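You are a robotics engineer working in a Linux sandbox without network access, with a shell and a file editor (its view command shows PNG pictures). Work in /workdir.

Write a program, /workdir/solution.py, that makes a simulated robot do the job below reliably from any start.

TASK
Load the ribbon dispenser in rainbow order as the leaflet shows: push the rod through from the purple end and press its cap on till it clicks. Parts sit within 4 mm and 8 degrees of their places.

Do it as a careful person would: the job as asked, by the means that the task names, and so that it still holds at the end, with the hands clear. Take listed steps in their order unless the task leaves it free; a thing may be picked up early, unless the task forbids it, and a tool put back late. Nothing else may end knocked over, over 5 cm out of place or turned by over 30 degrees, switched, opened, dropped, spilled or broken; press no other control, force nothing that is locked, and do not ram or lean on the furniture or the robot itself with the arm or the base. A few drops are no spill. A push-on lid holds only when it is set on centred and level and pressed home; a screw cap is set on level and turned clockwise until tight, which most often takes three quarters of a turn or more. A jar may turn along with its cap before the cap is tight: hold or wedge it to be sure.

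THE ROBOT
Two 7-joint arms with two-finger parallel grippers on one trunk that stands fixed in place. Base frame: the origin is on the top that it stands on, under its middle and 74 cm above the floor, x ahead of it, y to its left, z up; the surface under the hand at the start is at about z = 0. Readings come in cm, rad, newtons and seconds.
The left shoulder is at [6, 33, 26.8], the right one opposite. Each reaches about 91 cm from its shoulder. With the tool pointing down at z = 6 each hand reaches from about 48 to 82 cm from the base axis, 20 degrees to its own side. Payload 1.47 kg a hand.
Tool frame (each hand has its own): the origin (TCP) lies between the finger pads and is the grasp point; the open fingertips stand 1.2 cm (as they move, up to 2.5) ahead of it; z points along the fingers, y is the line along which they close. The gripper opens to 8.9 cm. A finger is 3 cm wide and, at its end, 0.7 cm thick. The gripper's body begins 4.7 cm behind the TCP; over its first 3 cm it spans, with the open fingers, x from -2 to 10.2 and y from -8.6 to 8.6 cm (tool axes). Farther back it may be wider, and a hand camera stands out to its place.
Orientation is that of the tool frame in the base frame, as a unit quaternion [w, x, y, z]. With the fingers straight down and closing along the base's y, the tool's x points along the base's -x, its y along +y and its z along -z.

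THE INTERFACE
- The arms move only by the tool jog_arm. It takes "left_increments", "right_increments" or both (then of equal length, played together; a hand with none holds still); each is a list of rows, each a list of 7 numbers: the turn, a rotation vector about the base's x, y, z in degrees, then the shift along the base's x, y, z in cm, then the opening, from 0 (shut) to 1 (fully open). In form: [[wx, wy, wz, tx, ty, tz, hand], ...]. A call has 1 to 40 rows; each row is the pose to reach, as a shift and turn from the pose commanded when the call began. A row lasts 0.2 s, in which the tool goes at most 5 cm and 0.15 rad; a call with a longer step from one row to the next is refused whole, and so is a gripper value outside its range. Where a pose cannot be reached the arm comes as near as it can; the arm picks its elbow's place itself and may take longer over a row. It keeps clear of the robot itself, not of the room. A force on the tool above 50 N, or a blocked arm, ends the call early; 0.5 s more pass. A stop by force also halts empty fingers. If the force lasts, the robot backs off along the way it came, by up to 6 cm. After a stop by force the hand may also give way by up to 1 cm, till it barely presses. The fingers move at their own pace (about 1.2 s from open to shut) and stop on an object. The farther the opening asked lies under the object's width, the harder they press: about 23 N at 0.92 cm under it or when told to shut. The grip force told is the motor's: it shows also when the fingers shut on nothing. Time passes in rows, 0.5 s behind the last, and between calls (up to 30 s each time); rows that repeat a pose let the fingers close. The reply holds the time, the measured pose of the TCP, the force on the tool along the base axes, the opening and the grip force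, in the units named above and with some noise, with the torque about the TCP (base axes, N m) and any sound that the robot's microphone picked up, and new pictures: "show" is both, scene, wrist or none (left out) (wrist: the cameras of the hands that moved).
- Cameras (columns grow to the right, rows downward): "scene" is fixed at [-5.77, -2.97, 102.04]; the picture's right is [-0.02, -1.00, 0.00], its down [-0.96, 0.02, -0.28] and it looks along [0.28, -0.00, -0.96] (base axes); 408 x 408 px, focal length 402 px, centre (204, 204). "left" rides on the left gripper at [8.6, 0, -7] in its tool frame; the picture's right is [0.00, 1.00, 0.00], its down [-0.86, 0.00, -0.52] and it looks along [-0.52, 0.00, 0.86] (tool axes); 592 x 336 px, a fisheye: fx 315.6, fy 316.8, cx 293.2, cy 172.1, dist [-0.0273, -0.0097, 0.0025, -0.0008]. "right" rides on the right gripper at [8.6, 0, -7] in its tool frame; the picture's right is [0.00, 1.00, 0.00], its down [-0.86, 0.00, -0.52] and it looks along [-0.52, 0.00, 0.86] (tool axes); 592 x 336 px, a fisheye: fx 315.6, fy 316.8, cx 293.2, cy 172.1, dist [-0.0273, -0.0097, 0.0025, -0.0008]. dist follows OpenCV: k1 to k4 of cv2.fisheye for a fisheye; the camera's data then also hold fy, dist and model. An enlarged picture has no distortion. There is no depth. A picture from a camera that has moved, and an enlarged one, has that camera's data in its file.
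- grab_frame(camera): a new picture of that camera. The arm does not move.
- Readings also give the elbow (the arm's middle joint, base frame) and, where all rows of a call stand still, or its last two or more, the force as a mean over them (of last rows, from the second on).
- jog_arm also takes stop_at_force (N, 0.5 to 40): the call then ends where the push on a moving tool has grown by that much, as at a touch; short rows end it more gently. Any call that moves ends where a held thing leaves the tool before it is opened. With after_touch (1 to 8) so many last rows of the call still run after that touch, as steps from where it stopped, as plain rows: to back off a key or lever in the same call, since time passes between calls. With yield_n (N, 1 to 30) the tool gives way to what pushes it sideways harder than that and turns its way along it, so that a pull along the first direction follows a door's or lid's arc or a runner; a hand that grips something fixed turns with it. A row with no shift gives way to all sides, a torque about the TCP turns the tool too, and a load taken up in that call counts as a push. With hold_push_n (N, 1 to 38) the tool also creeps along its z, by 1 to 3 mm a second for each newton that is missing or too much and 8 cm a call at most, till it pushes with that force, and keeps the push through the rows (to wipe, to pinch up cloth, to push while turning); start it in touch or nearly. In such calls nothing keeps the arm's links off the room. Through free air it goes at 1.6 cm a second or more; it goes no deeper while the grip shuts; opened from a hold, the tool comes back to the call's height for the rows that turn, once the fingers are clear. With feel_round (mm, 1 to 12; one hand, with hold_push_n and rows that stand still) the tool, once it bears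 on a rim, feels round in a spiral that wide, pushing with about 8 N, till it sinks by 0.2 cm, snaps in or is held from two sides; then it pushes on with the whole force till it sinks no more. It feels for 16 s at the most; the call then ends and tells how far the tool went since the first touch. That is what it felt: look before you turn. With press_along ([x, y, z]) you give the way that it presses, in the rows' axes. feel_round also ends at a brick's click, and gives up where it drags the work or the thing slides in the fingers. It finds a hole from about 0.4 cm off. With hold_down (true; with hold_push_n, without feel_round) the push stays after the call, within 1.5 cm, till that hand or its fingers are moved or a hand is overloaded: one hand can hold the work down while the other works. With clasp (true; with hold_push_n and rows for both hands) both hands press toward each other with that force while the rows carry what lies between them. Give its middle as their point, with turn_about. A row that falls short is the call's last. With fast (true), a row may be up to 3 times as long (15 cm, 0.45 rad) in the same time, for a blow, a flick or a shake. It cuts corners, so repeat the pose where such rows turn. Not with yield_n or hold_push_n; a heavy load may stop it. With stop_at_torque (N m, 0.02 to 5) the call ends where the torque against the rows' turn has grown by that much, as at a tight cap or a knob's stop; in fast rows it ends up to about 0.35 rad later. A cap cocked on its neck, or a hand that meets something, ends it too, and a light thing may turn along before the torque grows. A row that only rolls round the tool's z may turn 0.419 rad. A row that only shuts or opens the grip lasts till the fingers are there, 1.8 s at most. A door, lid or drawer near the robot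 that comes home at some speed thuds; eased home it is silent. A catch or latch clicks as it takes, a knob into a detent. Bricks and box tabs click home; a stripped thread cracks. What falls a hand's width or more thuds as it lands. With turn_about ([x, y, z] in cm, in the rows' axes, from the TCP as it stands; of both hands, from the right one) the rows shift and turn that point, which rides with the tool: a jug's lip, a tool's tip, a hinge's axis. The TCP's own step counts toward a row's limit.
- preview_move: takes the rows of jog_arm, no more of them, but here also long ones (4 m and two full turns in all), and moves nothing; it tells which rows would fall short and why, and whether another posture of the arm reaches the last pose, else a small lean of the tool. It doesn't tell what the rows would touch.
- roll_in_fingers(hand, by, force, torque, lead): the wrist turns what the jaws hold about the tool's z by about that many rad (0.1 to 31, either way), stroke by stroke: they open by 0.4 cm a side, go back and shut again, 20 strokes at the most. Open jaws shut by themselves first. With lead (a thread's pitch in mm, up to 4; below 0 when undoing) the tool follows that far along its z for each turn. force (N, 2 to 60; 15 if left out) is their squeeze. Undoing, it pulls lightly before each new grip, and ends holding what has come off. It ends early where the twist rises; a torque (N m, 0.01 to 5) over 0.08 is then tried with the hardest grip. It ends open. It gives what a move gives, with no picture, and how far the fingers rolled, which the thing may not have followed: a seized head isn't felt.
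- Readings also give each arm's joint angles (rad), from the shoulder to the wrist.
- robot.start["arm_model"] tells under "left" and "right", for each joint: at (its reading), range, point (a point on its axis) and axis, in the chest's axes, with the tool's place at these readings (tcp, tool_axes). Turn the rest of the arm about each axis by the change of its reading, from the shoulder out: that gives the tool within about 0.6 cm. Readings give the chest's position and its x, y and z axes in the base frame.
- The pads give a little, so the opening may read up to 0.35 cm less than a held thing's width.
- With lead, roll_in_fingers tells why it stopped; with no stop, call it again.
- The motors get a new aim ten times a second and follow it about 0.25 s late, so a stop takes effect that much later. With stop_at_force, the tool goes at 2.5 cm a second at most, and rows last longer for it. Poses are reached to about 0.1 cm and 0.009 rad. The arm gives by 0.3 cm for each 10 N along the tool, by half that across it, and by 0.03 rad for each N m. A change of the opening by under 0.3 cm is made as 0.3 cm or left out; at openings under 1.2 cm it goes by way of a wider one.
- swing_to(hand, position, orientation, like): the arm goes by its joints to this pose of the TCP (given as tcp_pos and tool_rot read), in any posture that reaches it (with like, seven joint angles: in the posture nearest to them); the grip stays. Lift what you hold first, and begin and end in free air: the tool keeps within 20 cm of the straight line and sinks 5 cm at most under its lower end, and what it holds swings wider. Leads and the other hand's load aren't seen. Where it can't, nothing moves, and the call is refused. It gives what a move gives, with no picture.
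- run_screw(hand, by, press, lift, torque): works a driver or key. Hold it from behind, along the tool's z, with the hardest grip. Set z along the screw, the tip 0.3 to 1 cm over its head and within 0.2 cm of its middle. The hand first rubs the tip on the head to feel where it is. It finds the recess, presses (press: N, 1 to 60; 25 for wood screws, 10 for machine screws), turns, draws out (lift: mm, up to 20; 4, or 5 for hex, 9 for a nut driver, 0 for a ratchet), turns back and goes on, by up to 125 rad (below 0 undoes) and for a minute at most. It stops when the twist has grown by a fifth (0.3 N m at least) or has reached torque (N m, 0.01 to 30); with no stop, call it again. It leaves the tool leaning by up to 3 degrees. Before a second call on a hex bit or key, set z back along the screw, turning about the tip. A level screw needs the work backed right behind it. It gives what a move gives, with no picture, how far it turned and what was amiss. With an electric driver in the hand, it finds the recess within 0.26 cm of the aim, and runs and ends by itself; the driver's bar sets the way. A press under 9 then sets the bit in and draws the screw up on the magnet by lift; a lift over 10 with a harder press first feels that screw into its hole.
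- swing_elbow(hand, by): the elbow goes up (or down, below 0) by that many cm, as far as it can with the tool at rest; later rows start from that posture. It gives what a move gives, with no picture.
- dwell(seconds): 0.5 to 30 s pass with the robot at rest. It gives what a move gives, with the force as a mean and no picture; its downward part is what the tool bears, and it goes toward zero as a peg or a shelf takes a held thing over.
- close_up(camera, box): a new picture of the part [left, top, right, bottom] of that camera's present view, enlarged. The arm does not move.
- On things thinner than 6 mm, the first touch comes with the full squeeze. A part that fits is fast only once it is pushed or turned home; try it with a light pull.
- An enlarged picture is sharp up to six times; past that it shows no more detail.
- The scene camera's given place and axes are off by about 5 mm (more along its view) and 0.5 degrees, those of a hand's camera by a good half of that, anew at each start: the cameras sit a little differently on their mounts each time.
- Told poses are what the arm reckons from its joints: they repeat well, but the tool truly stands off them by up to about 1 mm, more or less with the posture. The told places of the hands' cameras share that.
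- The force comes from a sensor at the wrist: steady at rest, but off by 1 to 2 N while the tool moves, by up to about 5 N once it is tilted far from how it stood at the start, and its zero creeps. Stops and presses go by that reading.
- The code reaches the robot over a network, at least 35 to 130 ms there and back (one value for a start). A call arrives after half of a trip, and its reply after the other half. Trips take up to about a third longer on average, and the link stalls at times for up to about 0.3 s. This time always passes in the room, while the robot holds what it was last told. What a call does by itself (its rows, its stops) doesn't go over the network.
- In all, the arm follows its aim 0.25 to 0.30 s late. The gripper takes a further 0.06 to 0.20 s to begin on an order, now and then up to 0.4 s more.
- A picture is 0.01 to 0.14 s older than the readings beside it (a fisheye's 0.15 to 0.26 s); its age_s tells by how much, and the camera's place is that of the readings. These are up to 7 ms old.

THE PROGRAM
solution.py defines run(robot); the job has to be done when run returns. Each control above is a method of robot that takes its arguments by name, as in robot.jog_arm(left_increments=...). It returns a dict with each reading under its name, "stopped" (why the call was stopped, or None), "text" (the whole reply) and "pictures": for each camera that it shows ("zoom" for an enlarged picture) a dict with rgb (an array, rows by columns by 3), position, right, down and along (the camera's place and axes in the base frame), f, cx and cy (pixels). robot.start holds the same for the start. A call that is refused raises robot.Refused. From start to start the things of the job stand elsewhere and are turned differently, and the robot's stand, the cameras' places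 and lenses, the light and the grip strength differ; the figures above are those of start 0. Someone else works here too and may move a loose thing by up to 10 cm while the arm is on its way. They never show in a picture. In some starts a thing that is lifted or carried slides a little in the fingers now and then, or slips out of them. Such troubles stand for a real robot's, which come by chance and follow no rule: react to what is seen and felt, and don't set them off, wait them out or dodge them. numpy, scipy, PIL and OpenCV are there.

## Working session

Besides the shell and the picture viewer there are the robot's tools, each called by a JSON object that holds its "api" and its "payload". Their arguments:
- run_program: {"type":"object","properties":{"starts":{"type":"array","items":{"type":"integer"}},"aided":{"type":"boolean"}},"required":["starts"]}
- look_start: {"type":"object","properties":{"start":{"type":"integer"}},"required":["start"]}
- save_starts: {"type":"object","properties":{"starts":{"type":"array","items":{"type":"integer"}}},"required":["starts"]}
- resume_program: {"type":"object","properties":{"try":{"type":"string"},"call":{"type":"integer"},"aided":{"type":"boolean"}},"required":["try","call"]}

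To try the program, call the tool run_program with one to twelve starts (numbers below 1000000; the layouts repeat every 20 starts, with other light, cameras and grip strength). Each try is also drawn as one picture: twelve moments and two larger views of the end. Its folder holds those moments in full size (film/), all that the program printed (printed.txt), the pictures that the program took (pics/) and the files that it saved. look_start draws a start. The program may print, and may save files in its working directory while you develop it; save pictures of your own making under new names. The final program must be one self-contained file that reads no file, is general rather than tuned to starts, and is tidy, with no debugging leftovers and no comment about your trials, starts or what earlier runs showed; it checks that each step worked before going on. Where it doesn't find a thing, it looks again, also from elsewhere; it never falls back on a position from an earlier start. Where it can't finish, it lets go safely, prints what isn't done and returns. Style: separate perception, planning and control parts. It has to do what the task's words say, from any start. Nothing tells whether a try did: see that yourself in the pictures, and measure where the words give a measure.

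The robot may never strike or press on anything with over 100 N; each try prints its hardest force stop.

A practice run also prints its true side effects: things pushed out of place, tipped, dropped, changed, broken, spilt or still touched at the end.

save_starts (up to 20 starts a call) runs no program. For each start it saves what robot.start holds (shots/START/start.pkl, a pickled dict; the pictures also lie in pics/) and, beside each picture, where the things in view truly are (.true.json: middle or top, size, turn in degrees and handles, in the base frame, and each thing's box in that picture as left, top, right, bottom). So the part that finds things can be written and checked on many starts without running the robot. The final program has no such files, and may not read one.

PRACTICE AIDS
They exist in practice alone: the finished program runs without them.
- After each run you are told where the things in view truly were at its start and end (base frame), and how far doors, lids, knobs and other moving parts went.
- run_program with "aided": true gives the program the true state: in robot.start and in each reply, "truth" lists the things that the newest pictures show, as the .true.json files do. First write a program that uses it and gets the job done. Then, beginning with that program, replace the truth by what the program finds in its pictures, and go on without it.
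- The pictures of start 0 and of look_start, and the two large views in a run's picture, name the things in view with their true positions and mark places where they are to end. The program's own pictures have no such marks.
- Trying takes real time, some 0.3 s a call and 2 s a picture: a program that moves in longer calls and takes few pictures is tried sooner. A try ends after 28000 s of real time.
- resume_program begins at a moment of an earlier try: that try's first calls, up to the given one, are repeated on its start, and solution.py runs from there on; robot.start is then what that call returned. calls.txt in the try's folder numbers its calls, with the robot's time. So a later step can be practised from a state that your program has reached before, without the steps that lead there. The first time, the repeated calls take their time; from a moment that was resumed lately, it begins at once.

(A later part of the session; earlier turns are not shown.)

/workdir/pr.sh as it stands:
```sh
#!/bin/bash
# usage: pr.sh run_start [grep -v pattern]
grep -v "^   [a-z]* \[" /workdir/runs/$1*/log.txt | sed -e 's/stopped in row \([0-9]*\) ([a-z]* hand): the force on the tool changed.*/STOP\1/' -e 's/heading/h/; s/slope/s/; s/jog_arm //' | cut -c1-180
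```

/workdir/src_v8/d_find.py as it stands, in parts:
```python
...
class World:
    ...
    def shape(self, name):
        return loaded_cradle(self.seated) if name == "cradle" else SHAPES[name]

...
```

{"api": "run_program", "payload": {"starts": [100,101,102,103,104,105,106,107,108,109]}}

```text
start 100: the program ran to its end; ended at 983 s after 528 calls; force stops 0; side effects: none; picture: runs/038_start100/film.png
truly, at the start (base frame, cm): dispenser cradle middle [12.1, -6.5, 2.9], turned 72.0 degrees; red ribbon spool middle [40.8, -21.3, 4.2], turned 33.0 degrees; orange ribbon spool middle [32.4, -8.1, 4.2], turned 33.0 degrees; yellow ribbon spool middle [43.7, -25.6, 4.2], turned 33.0 degrees; green ribbon spool middle [35.2, -12.5, 4.2], turned 33.0 degrees; blue ribbon spool middle [38.0, -16.9, 4.2], turned 33.0 degrees; wooden rod middle [22.8, -17.8, 2.0], turned 84.0 degrees; purple end cap middle [30.8, 6.4, 1.2], turned 89.0 degrees; leaflet middle [62.0, -5.7, 13.3], turned -92.0 degrees; spool rest middle [38.0, -16.9, 1.8], turned -57.0 degrees; letter a block middle [43.5, -48.8, 1.4], turned -87.0 degrees; letter o block middle [43.9, -54.0, 1.4], turned -94.0 degrees; letter k block middle [43.5, -59.2, 1.4], turned -90.0 degrees; thumb nut middle [29.0, -48.5, 0.6], turned 0.0 degrees; leaflet middle [60.9, -67.0, 13.3], turned -90.0 degrees; stamp mount middle [33.5, -67.0, 2.0], turned -90.0 degrees
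truly, at the end (base frame, cm): dispenser cradle middle [34.0, 12.0, 2.9], turned 90.0 degrees; red ribbon spool middle [34.0, 6.8, 4.2], turned 0.0 degrees; orange ribbon spool middle [34.0, 9.4, 4.2], turned 0.0 degrees; yellow ribbon spool middle [34.0, 12.1, 4.2], turned 0.0 degrees; green ribbon spool middle [34.0, 14.6, 4.2], turned 0.0 degrees; blue ribbon spool middle [34.0, 17.1, 4.2], turned 0.0 degrees; wooden rod middle [34.0, 12.7, 4.1], turned -180.0 degrees; purple end cap middle [34.0, 3.4, 4.1], turned -180.0 degrees; letter a block middle [43.5, -48.8, 1.4], turned -87.0 degrees; letter o block middle [43.9, -54.0, 1.4], turned -94.0 degrees; thumb nut middle [29.0, -48.5, 0.6], turned 0.0 degrees; letter k block middle [43.5, -59.2, 1.4], turned -90.0 degrees; spool rest middle [38.1, -16.9, 1.8], turned -57.0 degrees; leaflet middle [60.9, -67.0, 13.3], turned -90.0 degrees; rod rest middle [22.8, -18.1, 1.1], turned -96.0 degrees; stamp mount middle [33.5, -67.0, 2.0], turned -90.0 degrees
#45 Trouble: the right hand was stopped (right hand): the held thing left the tool; the commanded pose is now the measured one.
#269 Trouble: no hand can take the cap.
#333 Trouble: swing_to was refused: it found no way there; nothing moved.
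#400 Trouble: the left hand was stopped in row 3 (left hand): the arm was blocked; the commanded pose is now the measured one.
#524 The dispenser is loaded.

start 101: the program ran to its end; ended at 579 s after 327 calls; force stops 0; side effects: none; picture: runs/038_start101/film.png
truly, at the start (base frame, cm): dispenser cradle middle [34.5, -12.4, 2.9], turned -1.0 degrees; red ribbon spool middle [27.8, 12.2, 4.2], turned 1.0 degrees; orange ribbon spool middle [27.6, 27.8, 4.2], turned 1.0 degrees; yellow ribbon spool middle [27.8, 7.0, 4.2], turned 1.0 degrees; green ribbon spool middle [27.7, 22.6, 4.2], turned 1.0 degrees; blue ribbon spool middle [27.7, 17.4, 4.2], turned 1.0 degrees; wooden rod middle [13.3, 4.7, 2.0], turned 66.0 degrees; purple end cap middle [20.9, 17.4, 1.2], turned 97.0 degrees; leaflet middle [48.4, 20.4, 13.3], turned -99.0 degrees; spool rest middle [27.7, 17.4, 1.8], turned -89.0 degrees; letter a block middle [38.5, -33.8, 1.4], turned -87.0 degrees; thumb nut middle [24.0, -33.5, 0.6], turned 0.0 degrees; letter o block middle [38.9, -39.0, 1.4], turned -94.0 degrees; rod rest middle [13.2, 4.4, 1.1], turned -114.0 degrees
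truly, at the end (base frame, cm): dispenser cradle middle [32.1, -20.3, 2.9], turned 135.0 degrees; red ribbon spool middle [35.8, -24.0, 4.2], turned 44.0 degrees; orange ribbon spool middle [34.0, -22.2, 4.2], turned 49.0 degrees; yellow ribbon spool middle [32.1, -20.3, 4.2], turned 140.0 degrees; green ribbon spool middle [30.3, -18.5, 4.2], turned -135.0 degrees; blue ribbon spool middle [28.5, -16.7, 4.2], turned 45.0 degrees; wooden rod middle [31.6, -19.8, 4.1], turned -135.0 degrees; purple end cap middle [38.2, -26.4, 4.1], turned -94.0 degrees; leaflet middle [48.4, 20.4, 13.3], turned -99.0 degrees; leaflet middle [55.9, -52.0, 13.3], turned -90.0 degrees; letter o block middle [38.9, -39.0, 1.4], turned -94.0 degrees; letter a block middle [38.5, -33.8, 1.4], turned -87.0 degrees; letter k block middle [38.5, -44.2, 1.4], turned -90.0 degrees; stamp mount middle [28.5, -52.0, 2.0], turned -90.0 degrees; thumb nut middle [24.0, -33.5, 0.6], turned 0.0 degrees; spool rest middle [27.7, 17.4, 1.8], turned -89.0 degrees
#327 The dispenser is loaded.

start 102: the program ran to its end; ended at 465 s after 277 calls; force stops 0; side effects: none; picture: runs/038_start102/film.png
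truly, at the start (base frame, cm): dispenser cradle middle [34.2, 16.4, 2.9], turned -94.0 degrees; red ribbon spool middle [45.0, 10.6, 4.2], turned -4.0 degrees; orange ribbon spool middle [45.9, 26.2, 4.2], turned -4.0 degrees; yellow ribbon spool middle [44.6, 5.4, 4.2], turned -4.0 degrees; green ribbon spool middle [45.6, 21.0, 4.2], turned -4.0 degrees; blue ribbon spool middle [45.3, 15.8, 4.2], turned -4.0 degrees; wooden rod middle [16.8, 14.9, 2.0], turned 88.0 degrees; purple end cap middle [35.8, 29.8, 1.2], turned 71.0 degrees; spool rest middle [45.3, 15.8, 1.8], turned -94.0 degrees; leaflet middle [62.7, 10.6, 13.3], turned -90.0 degrees; rod rest middle [16.8, 14.5, 1.1], turned -92.0 degrees
truly, at the end (base frame, cm): dispenser cradle middle [34.2, 16.9, 2.9], turned -93.0 degrees; red ribbon spool middle [34.5, 22.1, 4.2], turned -3.0 degrees; orange ribbon spool middle [34.3, 19.5, 4.2], turned 177.0 degrees; yellow ribbon spool middle [34.2, 16.9, 4.2], turned -3.0 degrees; green ribbon spool middle [34.0, 14.3, 4.2], turned -3.0 degrees; blue ribbon spool middle [33.9, 11.8, 4.2], turned 178.0 degrees; wooden rod middle [34.1, 16.1, 4.1], turned -11.0 degrees; purple end cap middle [34.6, 25.4, 4.1], turned -20.0 degrees; leaflet middle [60.9, -47.0, 13.3], turned -90.0 degrees; letter k block middle [43.5, -39.2, 1.4], turned -90.0 degrees; letter o block middle [43.9, -34.0, 1.4], turned -94.0 degrees; letter a block middle [43.5, -28.8, 1.4], turned -87.0 degrees; stamp mount middle [33.5, -47.0, 2.0], turned -90.0 degrees; spool rest middle [45.4, 15.8, 1.8], turned -93.0 degrees; thumb nut middle [29.0, -28.5, 0.6], turned 0.0 degrees; metal frame middle [23.7, -47.0, 1.4], turned -90.0 degrees
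#277 The dispenser is loaded.

start 103: the program ran to its end; ended at 541 s after 313 calls; force stops 0; side effects: none; picture: runs/038_start103/film.png
truly, at the start (base frame, cm): dispenser cradle middle [36.7, -25.4, 2.9], turned -141.0 degrees; red ribbon spool middle [33.6, 1.8, 4.2], turned -17.0 degrees; orange ribbon spool middle [38.1, 16.7, 4.2], turned -17.0 degrees; yellow ribbon spool middle [32.1, -3.2, 4.2], turned -17.0 degrees; green ribbon spool middle [36.6, 11.7, 4.2], turned -17.0 degrees; blue ribbon spool middle [35.1, 6.8, 4.2], turned -17.0 degrees; wooden rod middle [14.6, -0.6, 2.0], turned 93.0 degrees; purple end cap middle [24.4, 13.3, 1.2], turned 102.0 degrees; spool rest middle [35.1, 6.8, 1.8], turned -107.0 degrees; letter a block middle [43.5, -43.8, 1.4], turned -87.0 degrees; leaflet middle [60.4, 2.1, 13.3], turned -95.0 degrees; letter o block middle [43.9, -49.0, 1.4], turned -94.0 degrees; thumb nut middle [29.0, -43.5, 0.6], turned 0.0 degrees; letter k block middle [43.5, -54.2, 1.4], turned -90.0 degrees; rod rest middle [14.6, -1.0, 1.1], turned -87.0 degrees; leaflet middle [60.9, -62.0, 13.3], turned -90.0 degrees
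truly, at the end (base frame, cm): dispenser cradle middle [37.7, -20.6, 2.9], turned 75.0 degrees; red ribbon spool middle [36.4, -25.6, 4.2], turned -17.0 degrees; orange ribbon spool middle [37.0, -23.2, 4.2], turned -24.0 degrees; yellow ribbon spool middle [37.7, -20.6, 4.2], turned -19.0 degrees; green ribbon spool middle [38.4, -18.1, 4.2], turned -16.0 degrees; blue ribbon spool middle [39.0, -15.6, 4.2], turned -15.0 degrees; wooden rod middle [37.9, -19.9, 4.1], turned -15.0 degrees; purple end cap middle [35.5, -28.8, 4.1], turned -15.0 degrees; letter a block middle [43.5, -43.8, 1.4], turned -87.0 degrees; letter o block middle [43.9, -49.0, 1.4], turned -94.0 degrees; letter k block middle [43.5, -54.2, 1.4], turned -90.0 degrees; thumb nut middle [29.0, -43.5, 0.6], turned 0.0 degrees; leaflet middle [60.9, -62.0, 13.3], turned -90.0 degrees; stamp mount middle [33.5, -62.0, 2.0], turned -90.0 degrees; spool rest middle [35.0, 6.8, 1.8], turned -106.0 degrees; leaflet middle [60.4, 2.1, 13.3], turned -95.0 degrees
#38 Trouble: the cradle is not as expected.
#313 The dispenser is loaded.

start 104: the program ran to its end; ended at 517 s after 316 calls; force stops 0; side effects: none; picture: runs/038_start104/film.png
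truly, at the start (base frame, cm): dispenser cradle middle [34.3, 17.6, 2.9], turned -98.0 degrees; red ribbon spool middle [36.7, -10.7, 4.2], turned -3.0 degrees; orange ribbon spool middle [37.5, 4.9, 4.2], turned -3.0 degrees; yellow ribbon spool middle [36.5, -15.9, 4.2], turned -3.0 degrees; green ribbon spool middle [37.2, -0.3, 4.2], turned -3.0 degrees; blue ribbon spool middle [37.0, -5.5, 4.2], turned -3.0 degrees; wooden rod middle [23.8, -0.3, 2.0], turned 90.0 degrees; purple end cap middle [24.6, 21.3, 1.2], turned 91.0 degrees; spool rest middle [37.0, -5.5, 1.8], turned -93.0 degrees; leaflet middle [61.9, 8.1, 13.3], turned -90.0 degrees; rod rest middle [23.8, -0.6, 1.1], turned -90.0 degrees; letter a block middle [43.5, -38.8, 1.4], turned -87.0 degrees; thumb nut middle [29.0, -38.5, 0.6], turned 0.0 degrees; letter o block middle [43.9, -44.0, 1.4], turned -94.0 degrees; letter k block middle [43.5, -49.2, 1.4], turned -90.0 degrees
truly, at the end (base frame, cm): dispenser cradle middle [42.0, 22.4, 2.9], turned -74.0 degrees; red ribbon spool middle [40.6, 27.4, 4.2], turned 16.0 degrees; orange ribbon spool middle [41.3, 24.9, 4.2], turned 16.0 degrees; yellow ribbon spool middle [42.0, 22.4, 4.2], turned 16.0 degrees; green ribbon spool middle [42.7, 20.0, 4.2], turned 16.0 degrees; blue ribbon spool middle [43.4, 17.4, 4.2], turned -164.0 degrees; wooden rod middle [42.2, 21.7, 4.1], turned 15.0 degrees; purple end cap middle [39.7, 30.7, 4.1], turned 16.0 degrees; letter a block middle [43.5, -38.8, 1.4], turned -87.0 degrees; letter o block middle [43.9, -44.0, 1.4], turned -94.0 degrees; letter k block middle [43.5, -49.2, 1.4], turned -90.0 degrees; leaflet middle [60.9, -57.0, 13.3], turned -90.0 degrees; thumb nut middle [29.0, -38.5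, 0.6], turned 0.0 degrees; stamp mount middle [33.5, -57.0, 2.0], turned -90.0 degrees; leaflet middle [61.9, 8.1, 13.3], turned -90.0 degrees; metal frame middle [23.7, -57.0, 1.4], turned -90.0 degrees
#38 Trouble: the cradle is not as expected.
#316 The dispenser is loaded.

start 105: the program ran to its end; ended at 490 s after 298 calls; force stops 0; side effects: none; picture: runs/038_start105/film.png
truly, at the start (base frame, cm): dispenser cradle middle [34.5, 8.9, 2.9], turned 83.0 degrees; red ribbon spool middle [46.7, 1.4, 4.2], turned 3.0 degrees; orange ribbon spool middle [45.9, 17.0, 4.2], turned 3.0 degrees; yellow ribbon spool middle [47.0, -3.8, 4.2], turned 3.0 degrees; green ribbon spool middle [46.2, 11.8, 4.2], turned 3.0 degrees; blue ribbon spool middle [46.5, 6.6, 4.2], turned 3.0 degrees; wooden rod middle [16.6, 6.8, 2.0], turned 50.0 degrees; purple end cap middle [26.8, 6.8, 1.2], turned 85.0 degrees; leaflet middle [62.9, 2.1, 13.3], turned -91.0 degrees; spool rest middle [46.5, 6.6, 1.8], turned -87.0 degrees; rod rest middle [16.4, 6.5, 1.1], turned -130.0 degrees
truly, at the end (base frame, cm): dispenser cradle middle [34.1, -8.3, 2.9], turned 90.0 degrees; red ribbon spool middle [34.0, -13.4, 4.2], turned 0.0 degrees; orange ribbon spool middle [34.0, -11.0, 4.2], turned 0.0 degrees; yellow ribbon spool middle [34.1, -8.3, 4.2], turned -34.0 degrees; green ribbon spool middle [34.1, -5.7, 4.2], turned 0.0 degrees; blue ribbon spool middle [34.1, -3.2, 4.2], turned 0.0 degrees; wooden rod middle [34.1, -7.6, 4.1], turned -34.0 degrees; purple end cap middle [34.0, -16.8, 4.1], turned -2.0 degrees; letter a block middle [43.5, -38.8, 1.4], turned -87.0 degrees; letter o block middle [43.9, -44.0, 1.4], turned -94.0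 degrees; letter k block middle [43.5, -49.2, 1.4], turned -90.0 degrees; leaflet middle [60.9, -57.0, 13.3], turned -90.0 degrees; thumb nut middle [29.0, -38.5, 0.6], turned 0.0 degrees; stamp mount middle [33.5, -57.0, 2.0], turned -90.0 degrees; metal frame middle [23.7, -57.0, 1.4], turned -90.0 degrees; spool rest middle [46.5, 6.6, 1.8], turned -87.0 degrees
#298 The dispenser is loaded.

start 106: the program ran to its end; ended at 650 s after 361 calls; force stops 0; side effects: none; picture: runs/038_start106/film.png
truly, at the start (base frame, cm): dispenser cradle middle [29.6, 2.1, 2.9], turned 88.0 degrees; red ribbon spool middle [39.2, 4.2, 4.2], turned -4.0 degrees; orange ribbon spool middle [40.2, 19.7, 4.2], turned -4.0 degrees; yellow ribbon spool middle [38.8, -1.0, 4.2], turned -4.0 degrees; green ribbon spool middle [39.9, 14.5, 4.2], turned -4.0 degrees; blue ribbon spool middle [39.5, 9.3, 4.2], turned -4.0 degrees; wooden rod middle [17.0, 4.7, 2.0], turned 57.0 degrees; purple end cap middle [19.0, 20.1, 1.2], turned 102.0 degrees; leaflet middle [57.3, 7.9, 13.3], turned -93.0 degrees; spool rest middle [39.5, 9.3, 1.8], turned -94.0 degrees; rod rest middle [16.8, 4.4, 1.1], turned -123.0 degrees; letter a block middle [38.5, -38.8, 1.4], turned -87.0 degrees
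truly, at the end (base frame, cm): dispenser cradle middle [28.2, -20.5, 2.9], turned 90.0 degrees; red ribbon spool middle [28.1, -25.7, 4.2], turned 0.0 degrees; orange ribbon spool middle [28.2, -23.2, 4.2], turned 0.0 degrees; yellow ribbon spool middle [28.2, -20.5, 4.2], turned 0.0 degrees; green ribbon spool middle [28.2, -18.0, 4.2], turned 0.0 degrees; blue ribbon spool middle [28.2, -15.4, 4.2], turned 0.0 degrees; wooden rod middle [28.1, -19.8, 4.1], turned -2.0 degrees; purple end cap middle [28.1, -29.1, 4.1], turned -4.0 degrees; letter a block middle [38.5, -38.8, 1.4], turned -87.0 degrees; letter o block middle [38.9, -44.0, 1.4], turned -94.0 degrees; leaflet middle [55.9, -57.0, 13.3], turned -90.0 degrees; letter k block middle [38.5, -49.2, 1.4], turned -90.0 degrees; thumb nut middle [24.0, -38.5, 0.6], turned 0.0 degrees; leaflet middle [57.3, 7.9, 13.3], turned -93.0 degrees; stamp mount middle [28.5, -57.0, 2.0], turned -90.0 degrees; spool rest middle [39.4, 9.3, 1.8], turned -94.0 degrees
#45 Trouble: the left hand was stopped (left hand): the held thing left the tool; the commanded pose is now the measured one.
#361 The dispenser is loaded.

start 107: the program ran to its end; ended at 466 s after 276 calls; force stops 0; side effects: none; picture: runs/038_start107/film.png
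truly, at the start (base frame, cm): dispenser cradle middle [38.0, -17.8, 2.9], turned -15.0 degrees; red ribbon spool middle [40.0, 8.0, 4.2], turned -15.0 degrees; orange ribbon spool middle [44.0, 23.1, 4.2], turned -15.0 degrees; yellow ribbon spool middle [38.6, 3.0, 4.2], turned -15.0 degrees; green ribbon spool middle [42.7, 18.1, 4.2], turned -15.0 degrees; blue ribbon spool middle [41.3, 13.0, 4.2], turned -15.0 degrees; wooden rod middle [24.7, 3.1, 2.0], turned 56.0 degrees; purple end cap middle [31.2, 15.5, 1.2], turned 83.0 degrees; spool rest middle [41.3, 13.0, 1.8], turned -105.0 degrees; leaflet middle [62.4, 2.2, 13.3], turned -89.0 degrees; rod rest middle [24.5, 2.8, 1.1], turned -124.0 degrees; letter a block middle [43.5, -38.8, 1.4], turned -87.0 degrees; thumb nut middle [29.0, -38.5, 0.6], turned 0.0 degrees; letter o block middle [43.9, -44.0, 1.4], turned -94.0 degrees
truly, at the end (base frame, cm): dispenser cradle middle [29.8, -22.5, 2.9], turned 90.0 degrees; red ribbon spool middle [29.8, -27.7, 4.2], turned 0.0 degrees; orange ribbon spool middle [29.8, -25.2, 4.2], turned -2.0 degrees; yellow ribbon spool middle [29.8, -22.6, 4.2], turned 0.0 degrees; green ribbon spool middle [29.8, -20.0, 4.2], turned -1.0 degrees; blue ribbon spool middle [29.8, -17.4, 4.2], turned 0.0 degrees; wooden rod middle [29.8, -21.8, 4.1], turned -28.0 degrees; purple end cap middle [29.8, -31.1, 4.1], turned -177.0 degrees; letter a block middle [43.5, -38.8, 1.4], turned -87.0 degrees; letter o block middle [43.9, -44.0, 1.4], turned -94.0 degrees; letter k block middle [43.5, -49.2, 1.4], turned -90.0 degrees; leaflet middle [60.9, -57.0, 13.3], turned -90.0 degrees; thumb nut middle [29.0, -38.5, 0.6], turned 0.0 degrees; spool rest middle [41.3,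 13.0, 1.8], turned -105.0 degrees; stamp mount middle [33.5, -57.0, 2.0], turned -90.0 degrees; metal frame middle [23.7, -57.0, 1.4], turned -90.0 degrees
#276 The dispenser is loaded.

start 108: the program ran to its end; ended at 440 s after 259 calls; force stops 0; side effects: none; picture: runs/038_start108/film.png
truly, at the start (base frame, cm): dispenser cradle middle [33.3, 7.2, 2.9], turned -90.0 degrees; red ribbon spool middle [45.0, -5.9, 4.2], turned 2.0 degrees; orange ribbon spool middle [44.4, 9.7, 4.2], turned 2.0 degrees; yellow ribbon spool middle [45.2, -11.1, 4.2], turned 2.0 degrees; green ribbon spool middle [44.6, 4.5, 4.2], turned 2.0 degrees; blue ribbon spool middle [44.8, -0.7, 4.2], turned 2.0 degrees; wooden rod middle [32.6, -13.2, 2.0], turned 86.0 degrees; purple end cap middle [30.2, 24.2, 1.2], turned 101.0 degrees; rod rest middle [32.5, -13.6, 1.1], turned -94.0 degrees; leaflet middle [60.8, 3.4, 13.3], turned -89.0 degrees; spool rest middle [44.8, -0.7, 1.8], turned -88.0 degrees; letter a block middle [43.5, -38.8, 1.4], turned -87.0 degrees; thumb nut middle [29.0, -38.5, 0.6], turned 0.0 degrees
truly, at the end (base frame, cm): dispenser cradle middle [33.3, 7.5, 2.9], turned -89.0 degrees; red ribbon spool middle [33.2, 12.7, 4.2], turned 179.0 degrees; orange ribbon spool middle [33.2, 10.1, 4.2], turned 1.0 degrees; yellow ribbon spool middle [33.3, 7.5, 4.2], turned 178.0 degrees; green ribbon spool middle [33.3, 5.0, 4.2], turned 179.0 degrees; blue ribbon spool middle [33.3, 2.3, 4.2], turned 178.0 degrees; wooden rod middle [33.3, 6.8, 4.1], turned 0.0 degrees; purple end cap middle [33.2, 16.1, 4.1], turned 1.0 degrees; letter a block middle [43.5, -38.8, 1.4], turned -87.0 degrees; letter o block middle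 [43.9, -44.0, 1.4], turned -94.0 degrees; letter k block middle [43.5, -49.2, 1.4], turned -90.0 degrees; leaflet middle [60.9, -57.0, 13.3], turned -90.0 degrees; thumb nut middle [29.0, -38.5, 0.6], turned 0.0 degrees; stamp mount middle [33.5, -57.0, 2.0], turned -90.0 degrees; metal frame middle [23.7, -57.0, 1.4], turned -90.0 degrees; rod rest middle [32.5, -13.6, 1.1], turned -94.0 degrees
#259 The dispenser is loaded.

start 109: the program ran to its end; ended at 576 s after 323 calls; force stops 0; side effects: none; picture: runs/038_start109/film.png
truly, at the start (base frame, cm): dispenser cradle middle [26.2, -17.7, 2.9], turned 122.0 degrees; red ribbon spool middle [26.9, 15.2, 4.2], turned -4.0 degrees; orange ribbon spool middle [28.0, 30.8, 4.2], turned -4.0 degrees; yellow ribbon spool middle [26.5, 10.0, 4.2], turned -4.0 degrees; green ribbon spool middle [27.6, 25.6, 4.2], turned -4.0 degrees; blue ribbon spool middle [27.2, 20.4, 4.2], turned -4.0 degrees; wooden rod middle [16.4, 5.0, 2.0], turned 84.0 degrees; purple end cap middle [13.8, 24.8, 1.2], turned 73.0 degrees; leaflet middle [51.2, 11.8, 13.3], turned -85.0 degrees; spool rest middle [27.2, 20.4, 1.8], turned -94.0 degrees; rod rest middle [16.4, 4.7, 1.1], turned -96.0 degrees; letter a block middle [33.5, -33.8, 1.4], turned -87.0 degrees; letter o block middle [33.9, -39.0, 1.4], turned -94.0 degrees; thumb nut middle [19.0, -33.5, 0.6], turned 0.0 degrees
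truly, at the end (base frame, cm): dispenser cradle middle [29.9, -12.4, 2.9], turned 75.0 degrees; red ribbon spool middle [28.5, -17.4, 4.2], turned 165.0 degrees; orange ribbon spool middle [29.2, -15.0, 4.2], turned -15.0 degrees; yellow ribbon spool middle [29.9, -12.4, 4.2], turned -15.0 degrees; green ribbon spool middle [30.6, -9.9, 4.2], turned -16.0 degrees; blue ribbon spool middle [31.3, -7.5, 4.2], turned -16.0 degrees; wooden rod middle [30.1, -11.7, 4.1], turned -15.0 degrees; purple end cap middle [27.7, -20.7, 4.1], turned -15.0 degrees; leaflet middle [50.9, -52.0, 13.3], turned -90.0 degrees; leaflet middle [50.7, 16.7, 13.3], turned -84.0 degrees; letter o block middle [33.9, -39.0, 1.4], turned -94.0 degrees; letter a block middle [33.5, -33.8, 1.4], turned -87.0 degrees; letter k block middle [33.5, -44.2, 1.4], turned -90.0 degrees; spool rest middle [27.2, 20.4, 1.8], turned -94.0 degrees; stamp mount middle [23.5, -52.0, 2.0], turned -90.0 degrees; thumb nut middle [19.0, -33.5, 0.6], turned 0.0 degrees
#228 Trouble: no hand can take the cap.
#323 The dispenser is loaded.
```

```bash
cd /workdir; cat runs/038_start109/printed.txt | tail -20; ./pr.sh 038_start109 | grep -v "^  fit" | head -150
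```

```text
#228 Trouble: no hand can take the cap.
#323 The dispenser is loaded.
#32 cpu8 survey 6
  seated () missing []
#32 cpu32 place_cradle 
#32 cpu55 approach cradle right c0.0 -> [30.00 -12.00 0.00] h 75.0 s 0.0
   #40 t92 right p[ 26.12 -17.78   3.54] f[-0.1 -0.3  0.5] gap 7.59  
#44 cpu60 lay_down right 
   #48 t107 right p[ 30.05 -12.01   4.43] f[-0.2 -0.3 -3.9] gap 6.01  
   #49 t110 right p[ 30.05 -12.01   3.61] f[ 0.1  0.2 -3.7] gap 6.01 STOP12
#49 cpu62 let_go right
#52 cpu63 load_spool red
#52 cpu64 approach red left c0.0 -> [28.58 -17.04 4.15] h 75.0 s 0.0
   #62 t133 left p[26.81 14.38  5.4 ] f[ 0.   0.1 -0.2] gap 7.00  
   #74 t152 left p[ 28.97 -15.76   8.25] f[-0.1  0.1 -0.5] gap 5.31  
   #76 t157 left p[ 28.94 -16.12   5.41] f[0.1 0.9 2.4] gap 5.31  
#76 cpu68 let_go left
#80 cpu69 load_spool blue
#80 cpu70 approach blue left c0.0 -> [31.41 -6.90 4.19] h 74.7 s 0.1
   #88 t173 left p[27.15 19.61  5.4 ] f[-0.2  0.2 -0.1] gap 7.03  
   #100 t189 left p[31.1  -8.07  8.27] f[ 0.   0.1 -0.2] gap 5.31  
   #102 t194 left p[31.17 -7.76  5.42] f[-0.5  1.1  2.5] gap 5.31  
#102 cpu74 let_go left
#106 cpu75 load_spool orange
#106 cpu76 approach orange left c0.0 -> [29.35 -14.44 4.19] h 74.7 s 0.1
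   #114 t210 left p[27.96 31.27  5.37] f[ 0.  -0.1 -0.2] gap 7.03  
   #126 t228 left p[ 29.45 -14.03   8.15] f[ 0.   0.1 -0.3] gap 5.31  
   #128 t233 left p[ 29.48 -14.03   5.41] f[-0.4  0.2  1.6] gap 5.31  
#128 cpu82 let_go left
#132 cpu82 load_spool green
#132 cpu84 approach green left c0.0 -> [30.71 -9.51 4.09] h 74.7 s 0.2
   #140 t249 left p[27.49 25.05  5.47] f[-0.1  0.  -0.1] gap 7.03  
   #152 t269 left p[30.62 -9.89  8.18] f[-0.1  0.1 -0.2] gap 5.31  
   #154 t273 left p[30.63 -9.94  5.5 ] f[-0.7  1.6  3. ] gap 5.31  
#154 cpu90 let_go left
#158 cpu91 load_spool yellow
#158 cpu92 approach yellow left c0.0 -> [30.02 -11.95 4.21] h 74.8 s 0.5
   #166 t289 left p[26.44 10.02  5.59] f[-0.1  0.   0. ] gap 7.03  
   #178 t305 left p[ 29.97 -12.06   8.32] f[-0.1  0.  -0.2] gap 5.31  
   #180 t309 left p[ 29.99 -12.03   7.1 ] f[-0.1  0.  -0.2] gap 5.31  
#180 cpu97 let_go left
#184 cpu100 insert_rod 
#184 cpu101 approach rod left c0.0 -> [36.84 12.99 4.17] h -105.2 s -0.1
   #192 t328 left p[15.59 -3.56  3.78] f[0.  0.1 0.2] gap 4.03  
   #204 t348 left p[37.01 13.65  5.87] f[-0.2  0.  -0.1] gap 2.41  
  like red [0.89]
  like orange [0.76]
  like yellow [0.81]
  like green [0.77]
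  like blue [0.76]
   #220 t370 right p[ 27.54 -21.21   5.06] f[ 0.3 -0.2  0.3] gap 3.00  
   #221 t373 right p[ 27.78 -20.67   5.06] f[0.1 0.  0.3] gap 3.00  
   #222 t381 left p[32.41 -3.31  5.92] f[ 2.   4.8 -0.1] gap 2.41  
#223 cpu110 let_go left
#228 cpu112 press_cap 
Trouble: no hand can take the cap.
#256 cpu122 survey 6
  seated ('red', 'orange', 'yellow', 'green', 'blue', 'rod') missing []
#256 cpu147 place_cradle 
#256 cpu147 press_cap 
#256 cpu150 approach cap right c0.0 -> [36.00 2.00 1.21] h 90.0 s 0.0
   #264 t478 right p[13.6  23.25  3.4 ] f[-1.2 -1.   0.5] gap 3.99  
#268 cpu152 lay_down right 
   #272 t493 right p[36.07  4.03  4.05] f[ 2.   0.3 -0.4] gap 2.41  
   #273 t496 right p[36.14  4.05  3.31] f[2.  0.2 0.3] gap 2.41 STOP12
#273 cpu153 let_go right
#276 cpu154 approach cap right c0.0 -> [26.86 -23.65 4.06] h 74.8 s 0.1
   #284 t513 right p[36.16  1.36  2.96] f[ 0.3 -0.2  0.6] gap 3.96  
   #297 t535 left p[33.13 -0.31  5.77] f[0.  0.4 0.2] gap 0.00  
   #298 t538 left p[32.9  -1.3   5.77] f[0.2 0.4 0.1] gap 0.00  
   #301 t543 right p[ 26.66 -24.34   5.97] f[ 0.1 -0.7  0.7] gap 2.41  
   #304 t549 right p[ 27.52 -21.43   5.99] f[ 0.1 -0.3  0.5] gap 2.41  
   #305 both [32.93 -1.31  5.76] f[1.2 2.7 0.7] [ 27.5  -21.38   5.94] f[-0.5 -2.9  0.3]  
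   #306 both [32.94 -1.31  5.74] f[1.4 5.7 1.9] [ 27.48 -21.36   5.91] f[-1.4 -5.7  0.6]  
   #307 both [32.95 -1.31  5.71] f[1.8 8.1 2.8] [ 27.47 -21.33   5.89] f[ -1.6 -10.1   1.7]  
   #308 both [32.95 -1.31  5.72] f[2.4 9.9 1.9] [ 27.43 -21.3    5.86] f[ -1.7 -13.8   2.7]  
   #309 both [32.93 -1.38  5.72] f[ 3.  11.3  2.6] [ 27.45 -21.25   5.87] f[ -1.6 -17.9   4.9] {'heard': 'snap'} 
   #310 both [32.93 -1.35  5.71] f[0.2 1.  0.4] [ 27.44 -21.28   5.86] f[ 0.1 -0.9  0.2]  
#311 cpu157 let_go right
The dispenser is loaded.
```

View /workdir/runs/038_start109/film.png

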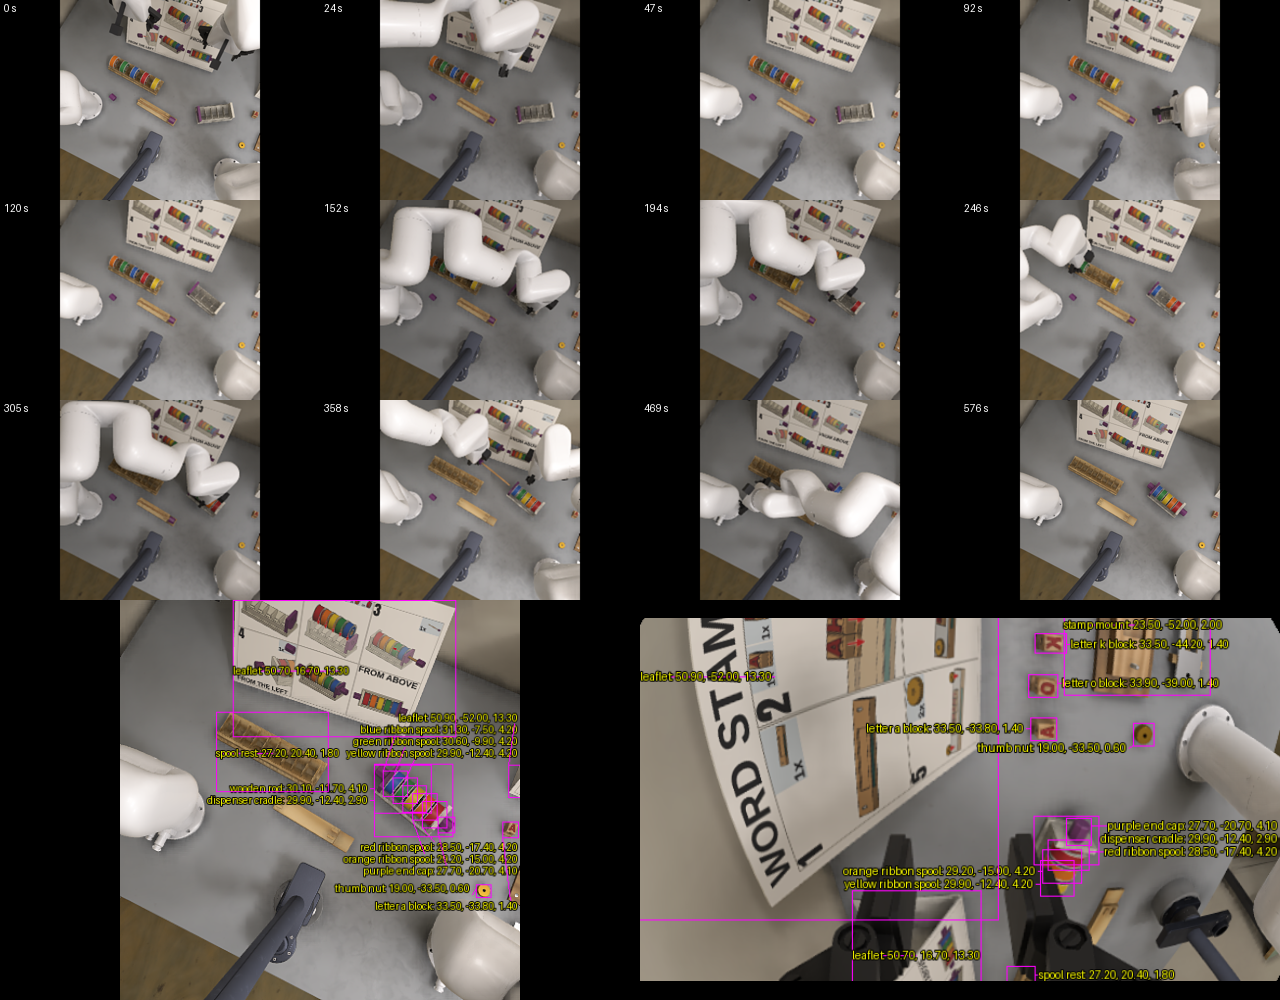

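```bash
cd /workdir; ls runs/038_start109/film runs/038_start109/ | head -40; python3 - <<'E'
import cv2,glob,numpy as np
fs=sorted(glob.glob('/workdir/runs/038_start109/film/*'))
print(fs)
ims=[cv2.resize(cv2.imread(f),(408,408))[:204] for f in fs[:12]]
cv2.imwrite('/workdir/v/m.png',np.vstack([np.hstack(ims[i:i+3]) for i in range(0,12,3)]))
E
```

```text
runs/038_start109/:
calls.txt
film
film.png
fit000.pkl
fit000_cradle.jpg
fit001.pkl
fit001_cradle.jpg
fit002.pkl
fit002_cradle.jpg
fit003.pkl
fit003_cradle.jpg
fit004.pkl
fit004_cradle.jpg
fit005.pkl
fit005_cradle.jpg
fit006.pkl
fit006_cradle.jpg
fit007.pkl
fit007_cradle.jpg
fit008.pkl
fit008_cradle.jpg
fit009.pkl
fit009_cradle.jpg
fit010.pkl
fit010_cradle.jpg
fit011.pkl
fit011_cradle.jpg
fit012.pkl
fit012_cradle.jpg
fit013.pkl
fit013_cradle.jpg
fit014.pkl
fit014_cradle.jpg
fit015.pkl
fit015_cradle.jpg
fit016.pkl
fit016_cradle.jpg
fit017.pkl
fit017_cradle.jpg
['/workdir/runs/038_start109/film/00_0s.png', '/workdir/runs/038_start109/film/01_24s.png', '/workdir/runs/038_start109/film/02_47s.png', '/workdir/runs/038_start109/film/03_92s.png', '/workdir/runs/038_start109/film/04_120s.png', '/workdir/runs/038_start109/film/05_152s.png', '/workdir/runs/038_start109/film/06_194s.png', '/workdir/runs/038_start109/film/07_246s.png', '/workdir/runs/038_start109/film/08_305s.png', '/workdir/runs/038_start109/film/09_358s.png', '/workdir/runs/038_start109/film/10_469s.png', '/workdir/runs/038_start109/film/11_576s.png']
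```

View /workdir/v/m.png

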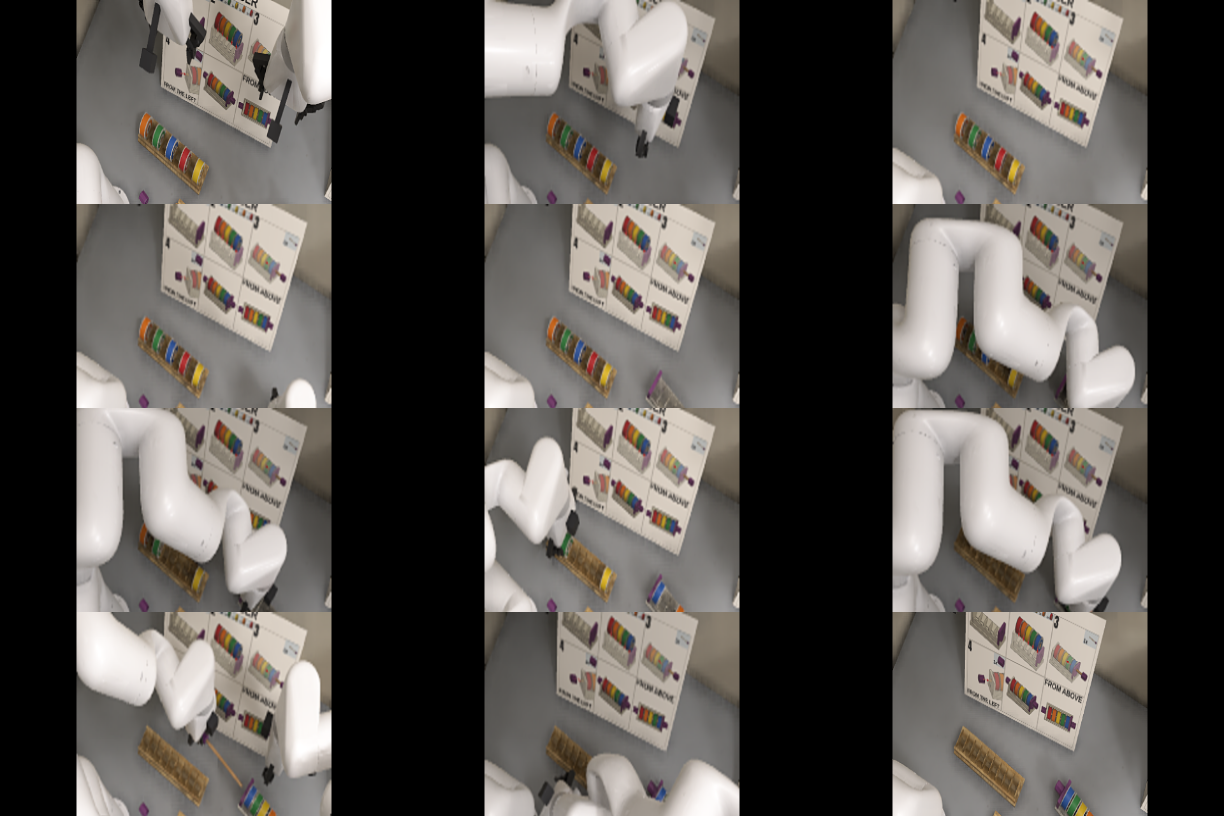

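```bash
cd /workdir; sed -n 190,262p runs/038_start109/calls.txt | cut -c1-260; ls runs/038_start109/pics | head -200 | tr '\n' ' '
```

```text
190 325.1 s close_up
191 326.3 s jog_arm
192 328.5 s jog_arm
193 330.4 s jog_arm
194 331.8 s jog_arm
195 333.7 s jog_arm
196 333.8 s close_up
197 337.9 s swing_to
198 339.0 s jog_arm
199 339.0 s close_up
200 342.0 s swing_to
201 343.0 s jog_arm
202 343.1 s close_up
203 344.7 s jog_arm
204 348.1 s jog_arm
205 349.6 s swing_to
206 350.7 s jog_arm
207 350.7 s close_up
208 350.8 s close_up
209 353.1 s swing_to
210 354.1 s jog_arm
211 354.1 s close_up
212 354.2 s close_up
213 358.2 s jog_arm
214 361.0 s swing_to
215 362.0 s jog_arm
216 363.6 s jog_arm
217 363.7 s close_up
218 366.8 s jog_arm
219 368.0 s jog_arm
220 370.4 s jog_arm
221 372.7 s jog_arm
222 380.7 s jog_arm
223 381.7 s jog_arm
224 383.4 s jog_arm
225 385.2 s jog_arm
226 386.6 s jog_arm
227 386.7 s close_up
228 387.8 s close_up
229 397.0 s swing_to
230 398.9 s jog_arm
231 401.2 s swing_to
232 402.2 s jog_arm
233 404.3 s jog_arm
234 406.4 s swing_to
235 407.4 s jog_arm
236 407.5 s grab_frame
237 409.3 s swing_to
238 410.4 s jog_arm
239 410.4 s grab_frame
240 412.6 s swing_to
241 413.6 s jog_arm
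242 413.7 s grab_frame
243 416.9 s swing_to
244 418.7 s jog_arm
245 420.9 s jog_arm
246 422.6 s swing_to
247 423.7 s jog_arm
248 423.7 s grab_frame
249 425.6 s swing_to
250 426.6 s jog_arm
251 426.6 s grab_frame
252 429.1 s swing_to
253 430.9 s jog_arm
254 431.0 s grab_frame
255 434.2 s swing_to
256 436.0 s jog_arm
257 468.7 s swing_to
258 469.7 s jog_arm
259 471.7 s jog_arm
260 471.8 s close_up
261 473.3 s jog_arm
262 473.3 s close_up
000_left.json 000_left.png 000_right.json 000_right.png 000_scene.json 000_scene.png 011_left.json 011_left.png 012_zoom.json 012_zoom.png 013_left.json 013_left.png 016_left.json 016_left.png 020_left.json 020_left.png 027_right.json 027_right.png 028_zoom.json 028_zoom.png 029_right.json 029_right.png 033_right.json 033_right.png 037_right.json 037_right.png 045_zoom.json 045_zoom.png 048_zoom.json 048_zoom.png 056_zoom.json 056_zoom.png 059_zoom.json 059_zoom.png 066_zoom.json 066_zoom.png 074_zoom.json 074_zoom.png 076_zoom.json 076_zoom.png 083_zoom.json 083_zoom.png 087_zoom.json 087_zoom.png 089_zoom.json 089_zoom.png 090_zoom.json 090_zoom.png 099_zoom.json 099_zoom.png 100_zoom.json 100_zoom.png 104_zoom.json 104_zoom.png 106_zoom.json 106_zoom.png 113_zoom.json 113_zoom.png 117_zoom.json 117_zoom.png 119_zoom.json 119_zoom.png 120_zoom.json 120_zoom.png 128_zoom.json 128_zoom.png 129_zoom.json 129_zoom.png 134_zoom.json 134_zoom.png 136_zoom.json 136_zoom.png 142_zoom.json 142_zoom.png 146_zoom.json 146_zoom.png 148_zoom.json 148_zoom.png 149_zoom.json 149_zoom.png 157_zoom.json 157_zoom.png 158_zoom.json 158_zoom.png 162_zoom.json 162_zoom.png 164_zoom.json 164_zoom.png 171_zoom.json 171_zoom.png 175_zoom.json 175_zoom.png 177_zoom.json 177_zoom.png 178_zoom.json 178_zoom.png 186_zoom.json 186_zoom.png 187_zoom.json 187_zoom.png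 191_zoom.json 191_zoom.png 193_zoom.json 193_zoom.png 200_zoom.json 200_zoom.png 203_zoom.json 203_zoom.png 205_zoom.json 205_zoom.png 206_zoom.json 206_zoom.png 214_zoom.json 214_zoom.png 215_zoom.json 215_zoom.png 220_zoom.json 220_zoom.png 222_zoom.json 222_zoom.png 228_zoom.json 228_zoom.png 232_zoom.json 232_zoom.png 235_zoom.json 235_zoom.png 240_zoom.json 240_zoom.png 241_zoom.json 241_zoom.png 244_zoom.json 244_zoom.png 245_zoom.json 245_zoom.png 251_zoom.json 251_zoom.png 262_zoom.json 262_zoom.png 263_zoom.json 263_zoom.png 272_left.json 272_left.png 275_left.json 275_left.png 278_left.json 278_left.png 285_right.json 285_right.png 288_right.json 288_right.png 291_right.json 291_right.png 298_zoom.json 298_zoom.png 300_zoom.json 300_zoom.png 306_zoom.json 306_zoom.png 309_zoom.json 309_zoom.png 315_zoom.json 315_zoom.png 319_zoom.json 319_zoom.png 321_zoom.json 321_zoom.png 327_zoom.json 327_zoom.png 334_zoom.json 334_zoom.png 339_zoom.json 339_zoom.png 342_zoom.json 342_zoom.png 357_zoom.json 357_zoom.png 358_zoom.json 358_zoom.png 359_zoom.json 359_zoom.png 360_zoom.json 360_zoom.png 
```

```bash
cd /workdir; python3 - <<'E'
import cv2,glob,numpy as np
d='/workdir/runs/038_start109/'
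a=[cv2.imread(d+'film/'+f) for f in ('08_305s.png','09_358s.png','10_469s.png')]
print(a[0].shape)
a=[x[:int(x.shape[0]*0.6),int(x.shape[1]*0.3):int(x.shape[1]*0.85)] for x in a]
a=[cv2.resize(x,None,fx=520/x.shape[1],fy=520/x.shape[1],interpolation=cv2.INTER_CUBIC) for x in a]
b=[cv2.resize(cv2.imread(d+'pics/%d_zoom.png'%n),(260,260)) for n in (228,232,235,240,244,251)]
cv2.imwrite('/workdir/v/m.png',np.vstack([np.hstack(a),np.hstack(b)]))
E
./pr.sh 038_start109 | sed -n '/insert_rod/,/press_cap/p'
```

```text
(400, 640, 3)
#184 cpu100 insert_rod 
#184 cpu101 approach rod left c0.0 -> [36.84 12.99 4.17] h -105.2 s -0.1
  fit110 #188 rod [15.69 -2.87 1.99] h 84.2 s -0.6 moved [ 0.06 -0.15  0.25] sup [0.86]
  fit111 #190 rod [15.68 -2.90 1.98] h 84.2 s 0.0 moved [-0.03  0.   -0.01] sup [0.91]
   #192 t328 left p[15.59 -3.56  3.78] f[0.  0.1 0.2] gap 4.03  
  fit112 #196 rod [15.76 -2.90 10.73] h 84.2 s 0.3 moved [ 0.   -0.04  0.01] sup [0.79]
  fit113 #199 rod [36.81 12.95 10.75] h -105.3 s -0.3 moved [ 0.03  0.03 -0.01] sup [0.9]
  fit114 #202 cradle [30.11 -12.04 -0.02] h 74.9 s -0.2 moved [-0.03 -0.08 -0.02] sup [0.73]
   #204 t348 left p[37.01 13.65  5.87] f[-0.2  0.  -0.1] gap 2.41  
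  fit115 #212 cradle [30.11 -12.04 -0.05] h 75.0 s -0.1 moved [ 0.   -0.   -0.05] sup [0.7  0.74]
  fit117 #212 cradle [30.11 -12.04 -0.04] h 75.0 s -0.1 moved [ 0.   -0.   -0.04] sup [0.71 0.73]
  like red [0.89]
  like orange [0.76]
  like yellow [0.81]
  like green [0.77]
  like blue [0.76]
  fit119 #212 rod [36.86 12.87 4.03] h -105.2 s 0.5 moved [ 0.08  0.06 -0.07] sup [0.81 0.88]
  fit121 #217 cradle [30.08 -12.01 -0.06] h 74.9 s -0.2 moved [ 0.02  0.04 -0.06] sup [0.82]
   #220 t370 right p[ 27.54 -21.21   5.06] f[ 0.3 -0.2  0.3] gap 3.00  
   #221 t373 right p[ 27.78 -20.67   5.06] f[0.1 0.  0.3] gap 3.00  
   #222 t381 left p[32.41 -3.31  5.92] f[ 2.   4.8 -0.1] gap 2.41  
#223 cpu110 let_go left
  fit122 #227 cradle [29.95 -12.31 -0.11] h 74.7 s -0.2 moved [-0.32  0.05 -0.11] sup [0.25]
  fit123 #227 cradle [29.88 -12.39 0.01] h 74.8 s 0.2 moved [0.06 0.01 0.01] sup [0.81]
  fit124 #228 rod [32.13 -4.15 4.08] h -105.3 s -0.1 moved [ 0.    0.01 -0.16] sup [0.9]
#228 cpu112 press_cap 
```

View /workdir/v/m.png

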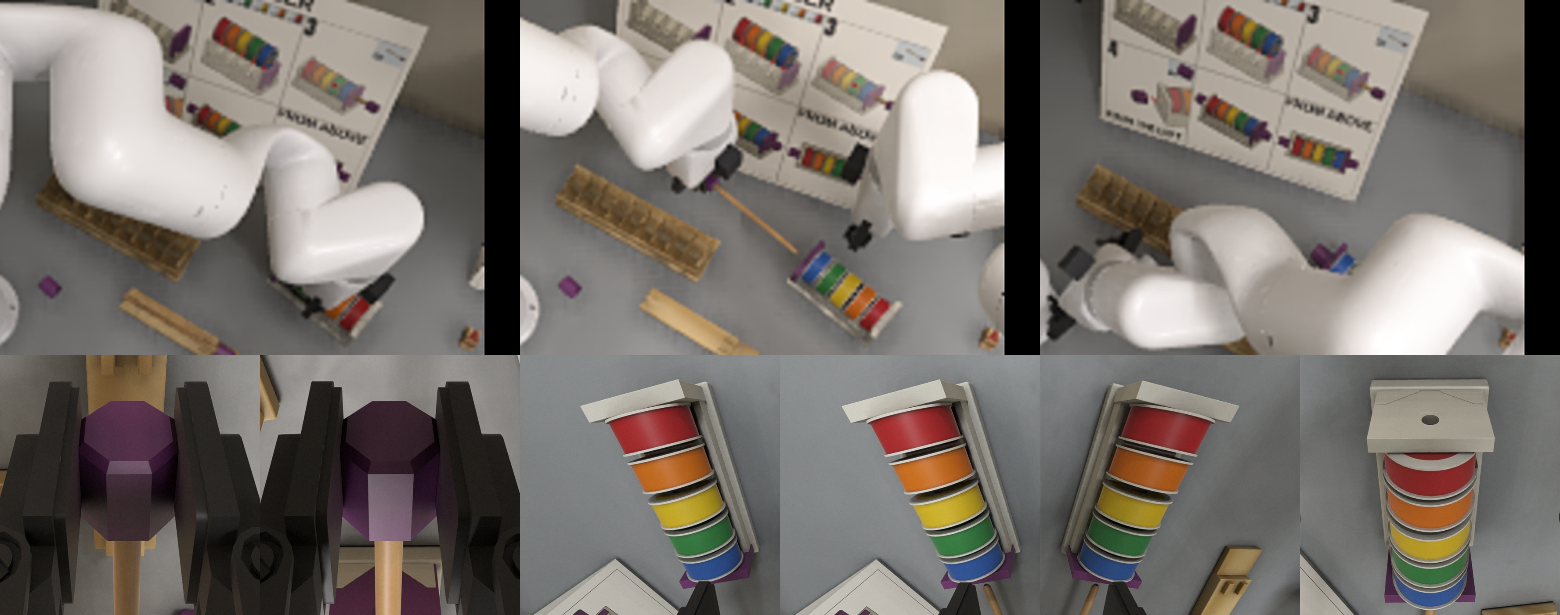

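```bash
cd /workdir; python3 - <<'E'
import cv2,glob,numpy as np
d='/workdir/runs/038_start109/pics/'
a=[cv2.imread(d+f+'.png') for f in ('013_left','016_left','020_left')]
b=[cv2.imread(d+f+'.png') for f in ('272_left','275_left','278_left')]
c=[cv2.imread(d+f+'.png') for f in ('029_right','033_right','037_right')]
e=[cv2.imread(d+f+'.png') for f in ('285_right','288_right','291_right')]
cv2.imwrite('/workdir/v/m.png',cv2.resize(np.vstack([np.hstack(x) for x in (a,b,c,e)]),None,fx=0.8,fy=0.8))
E
```

```text
(no output)
```

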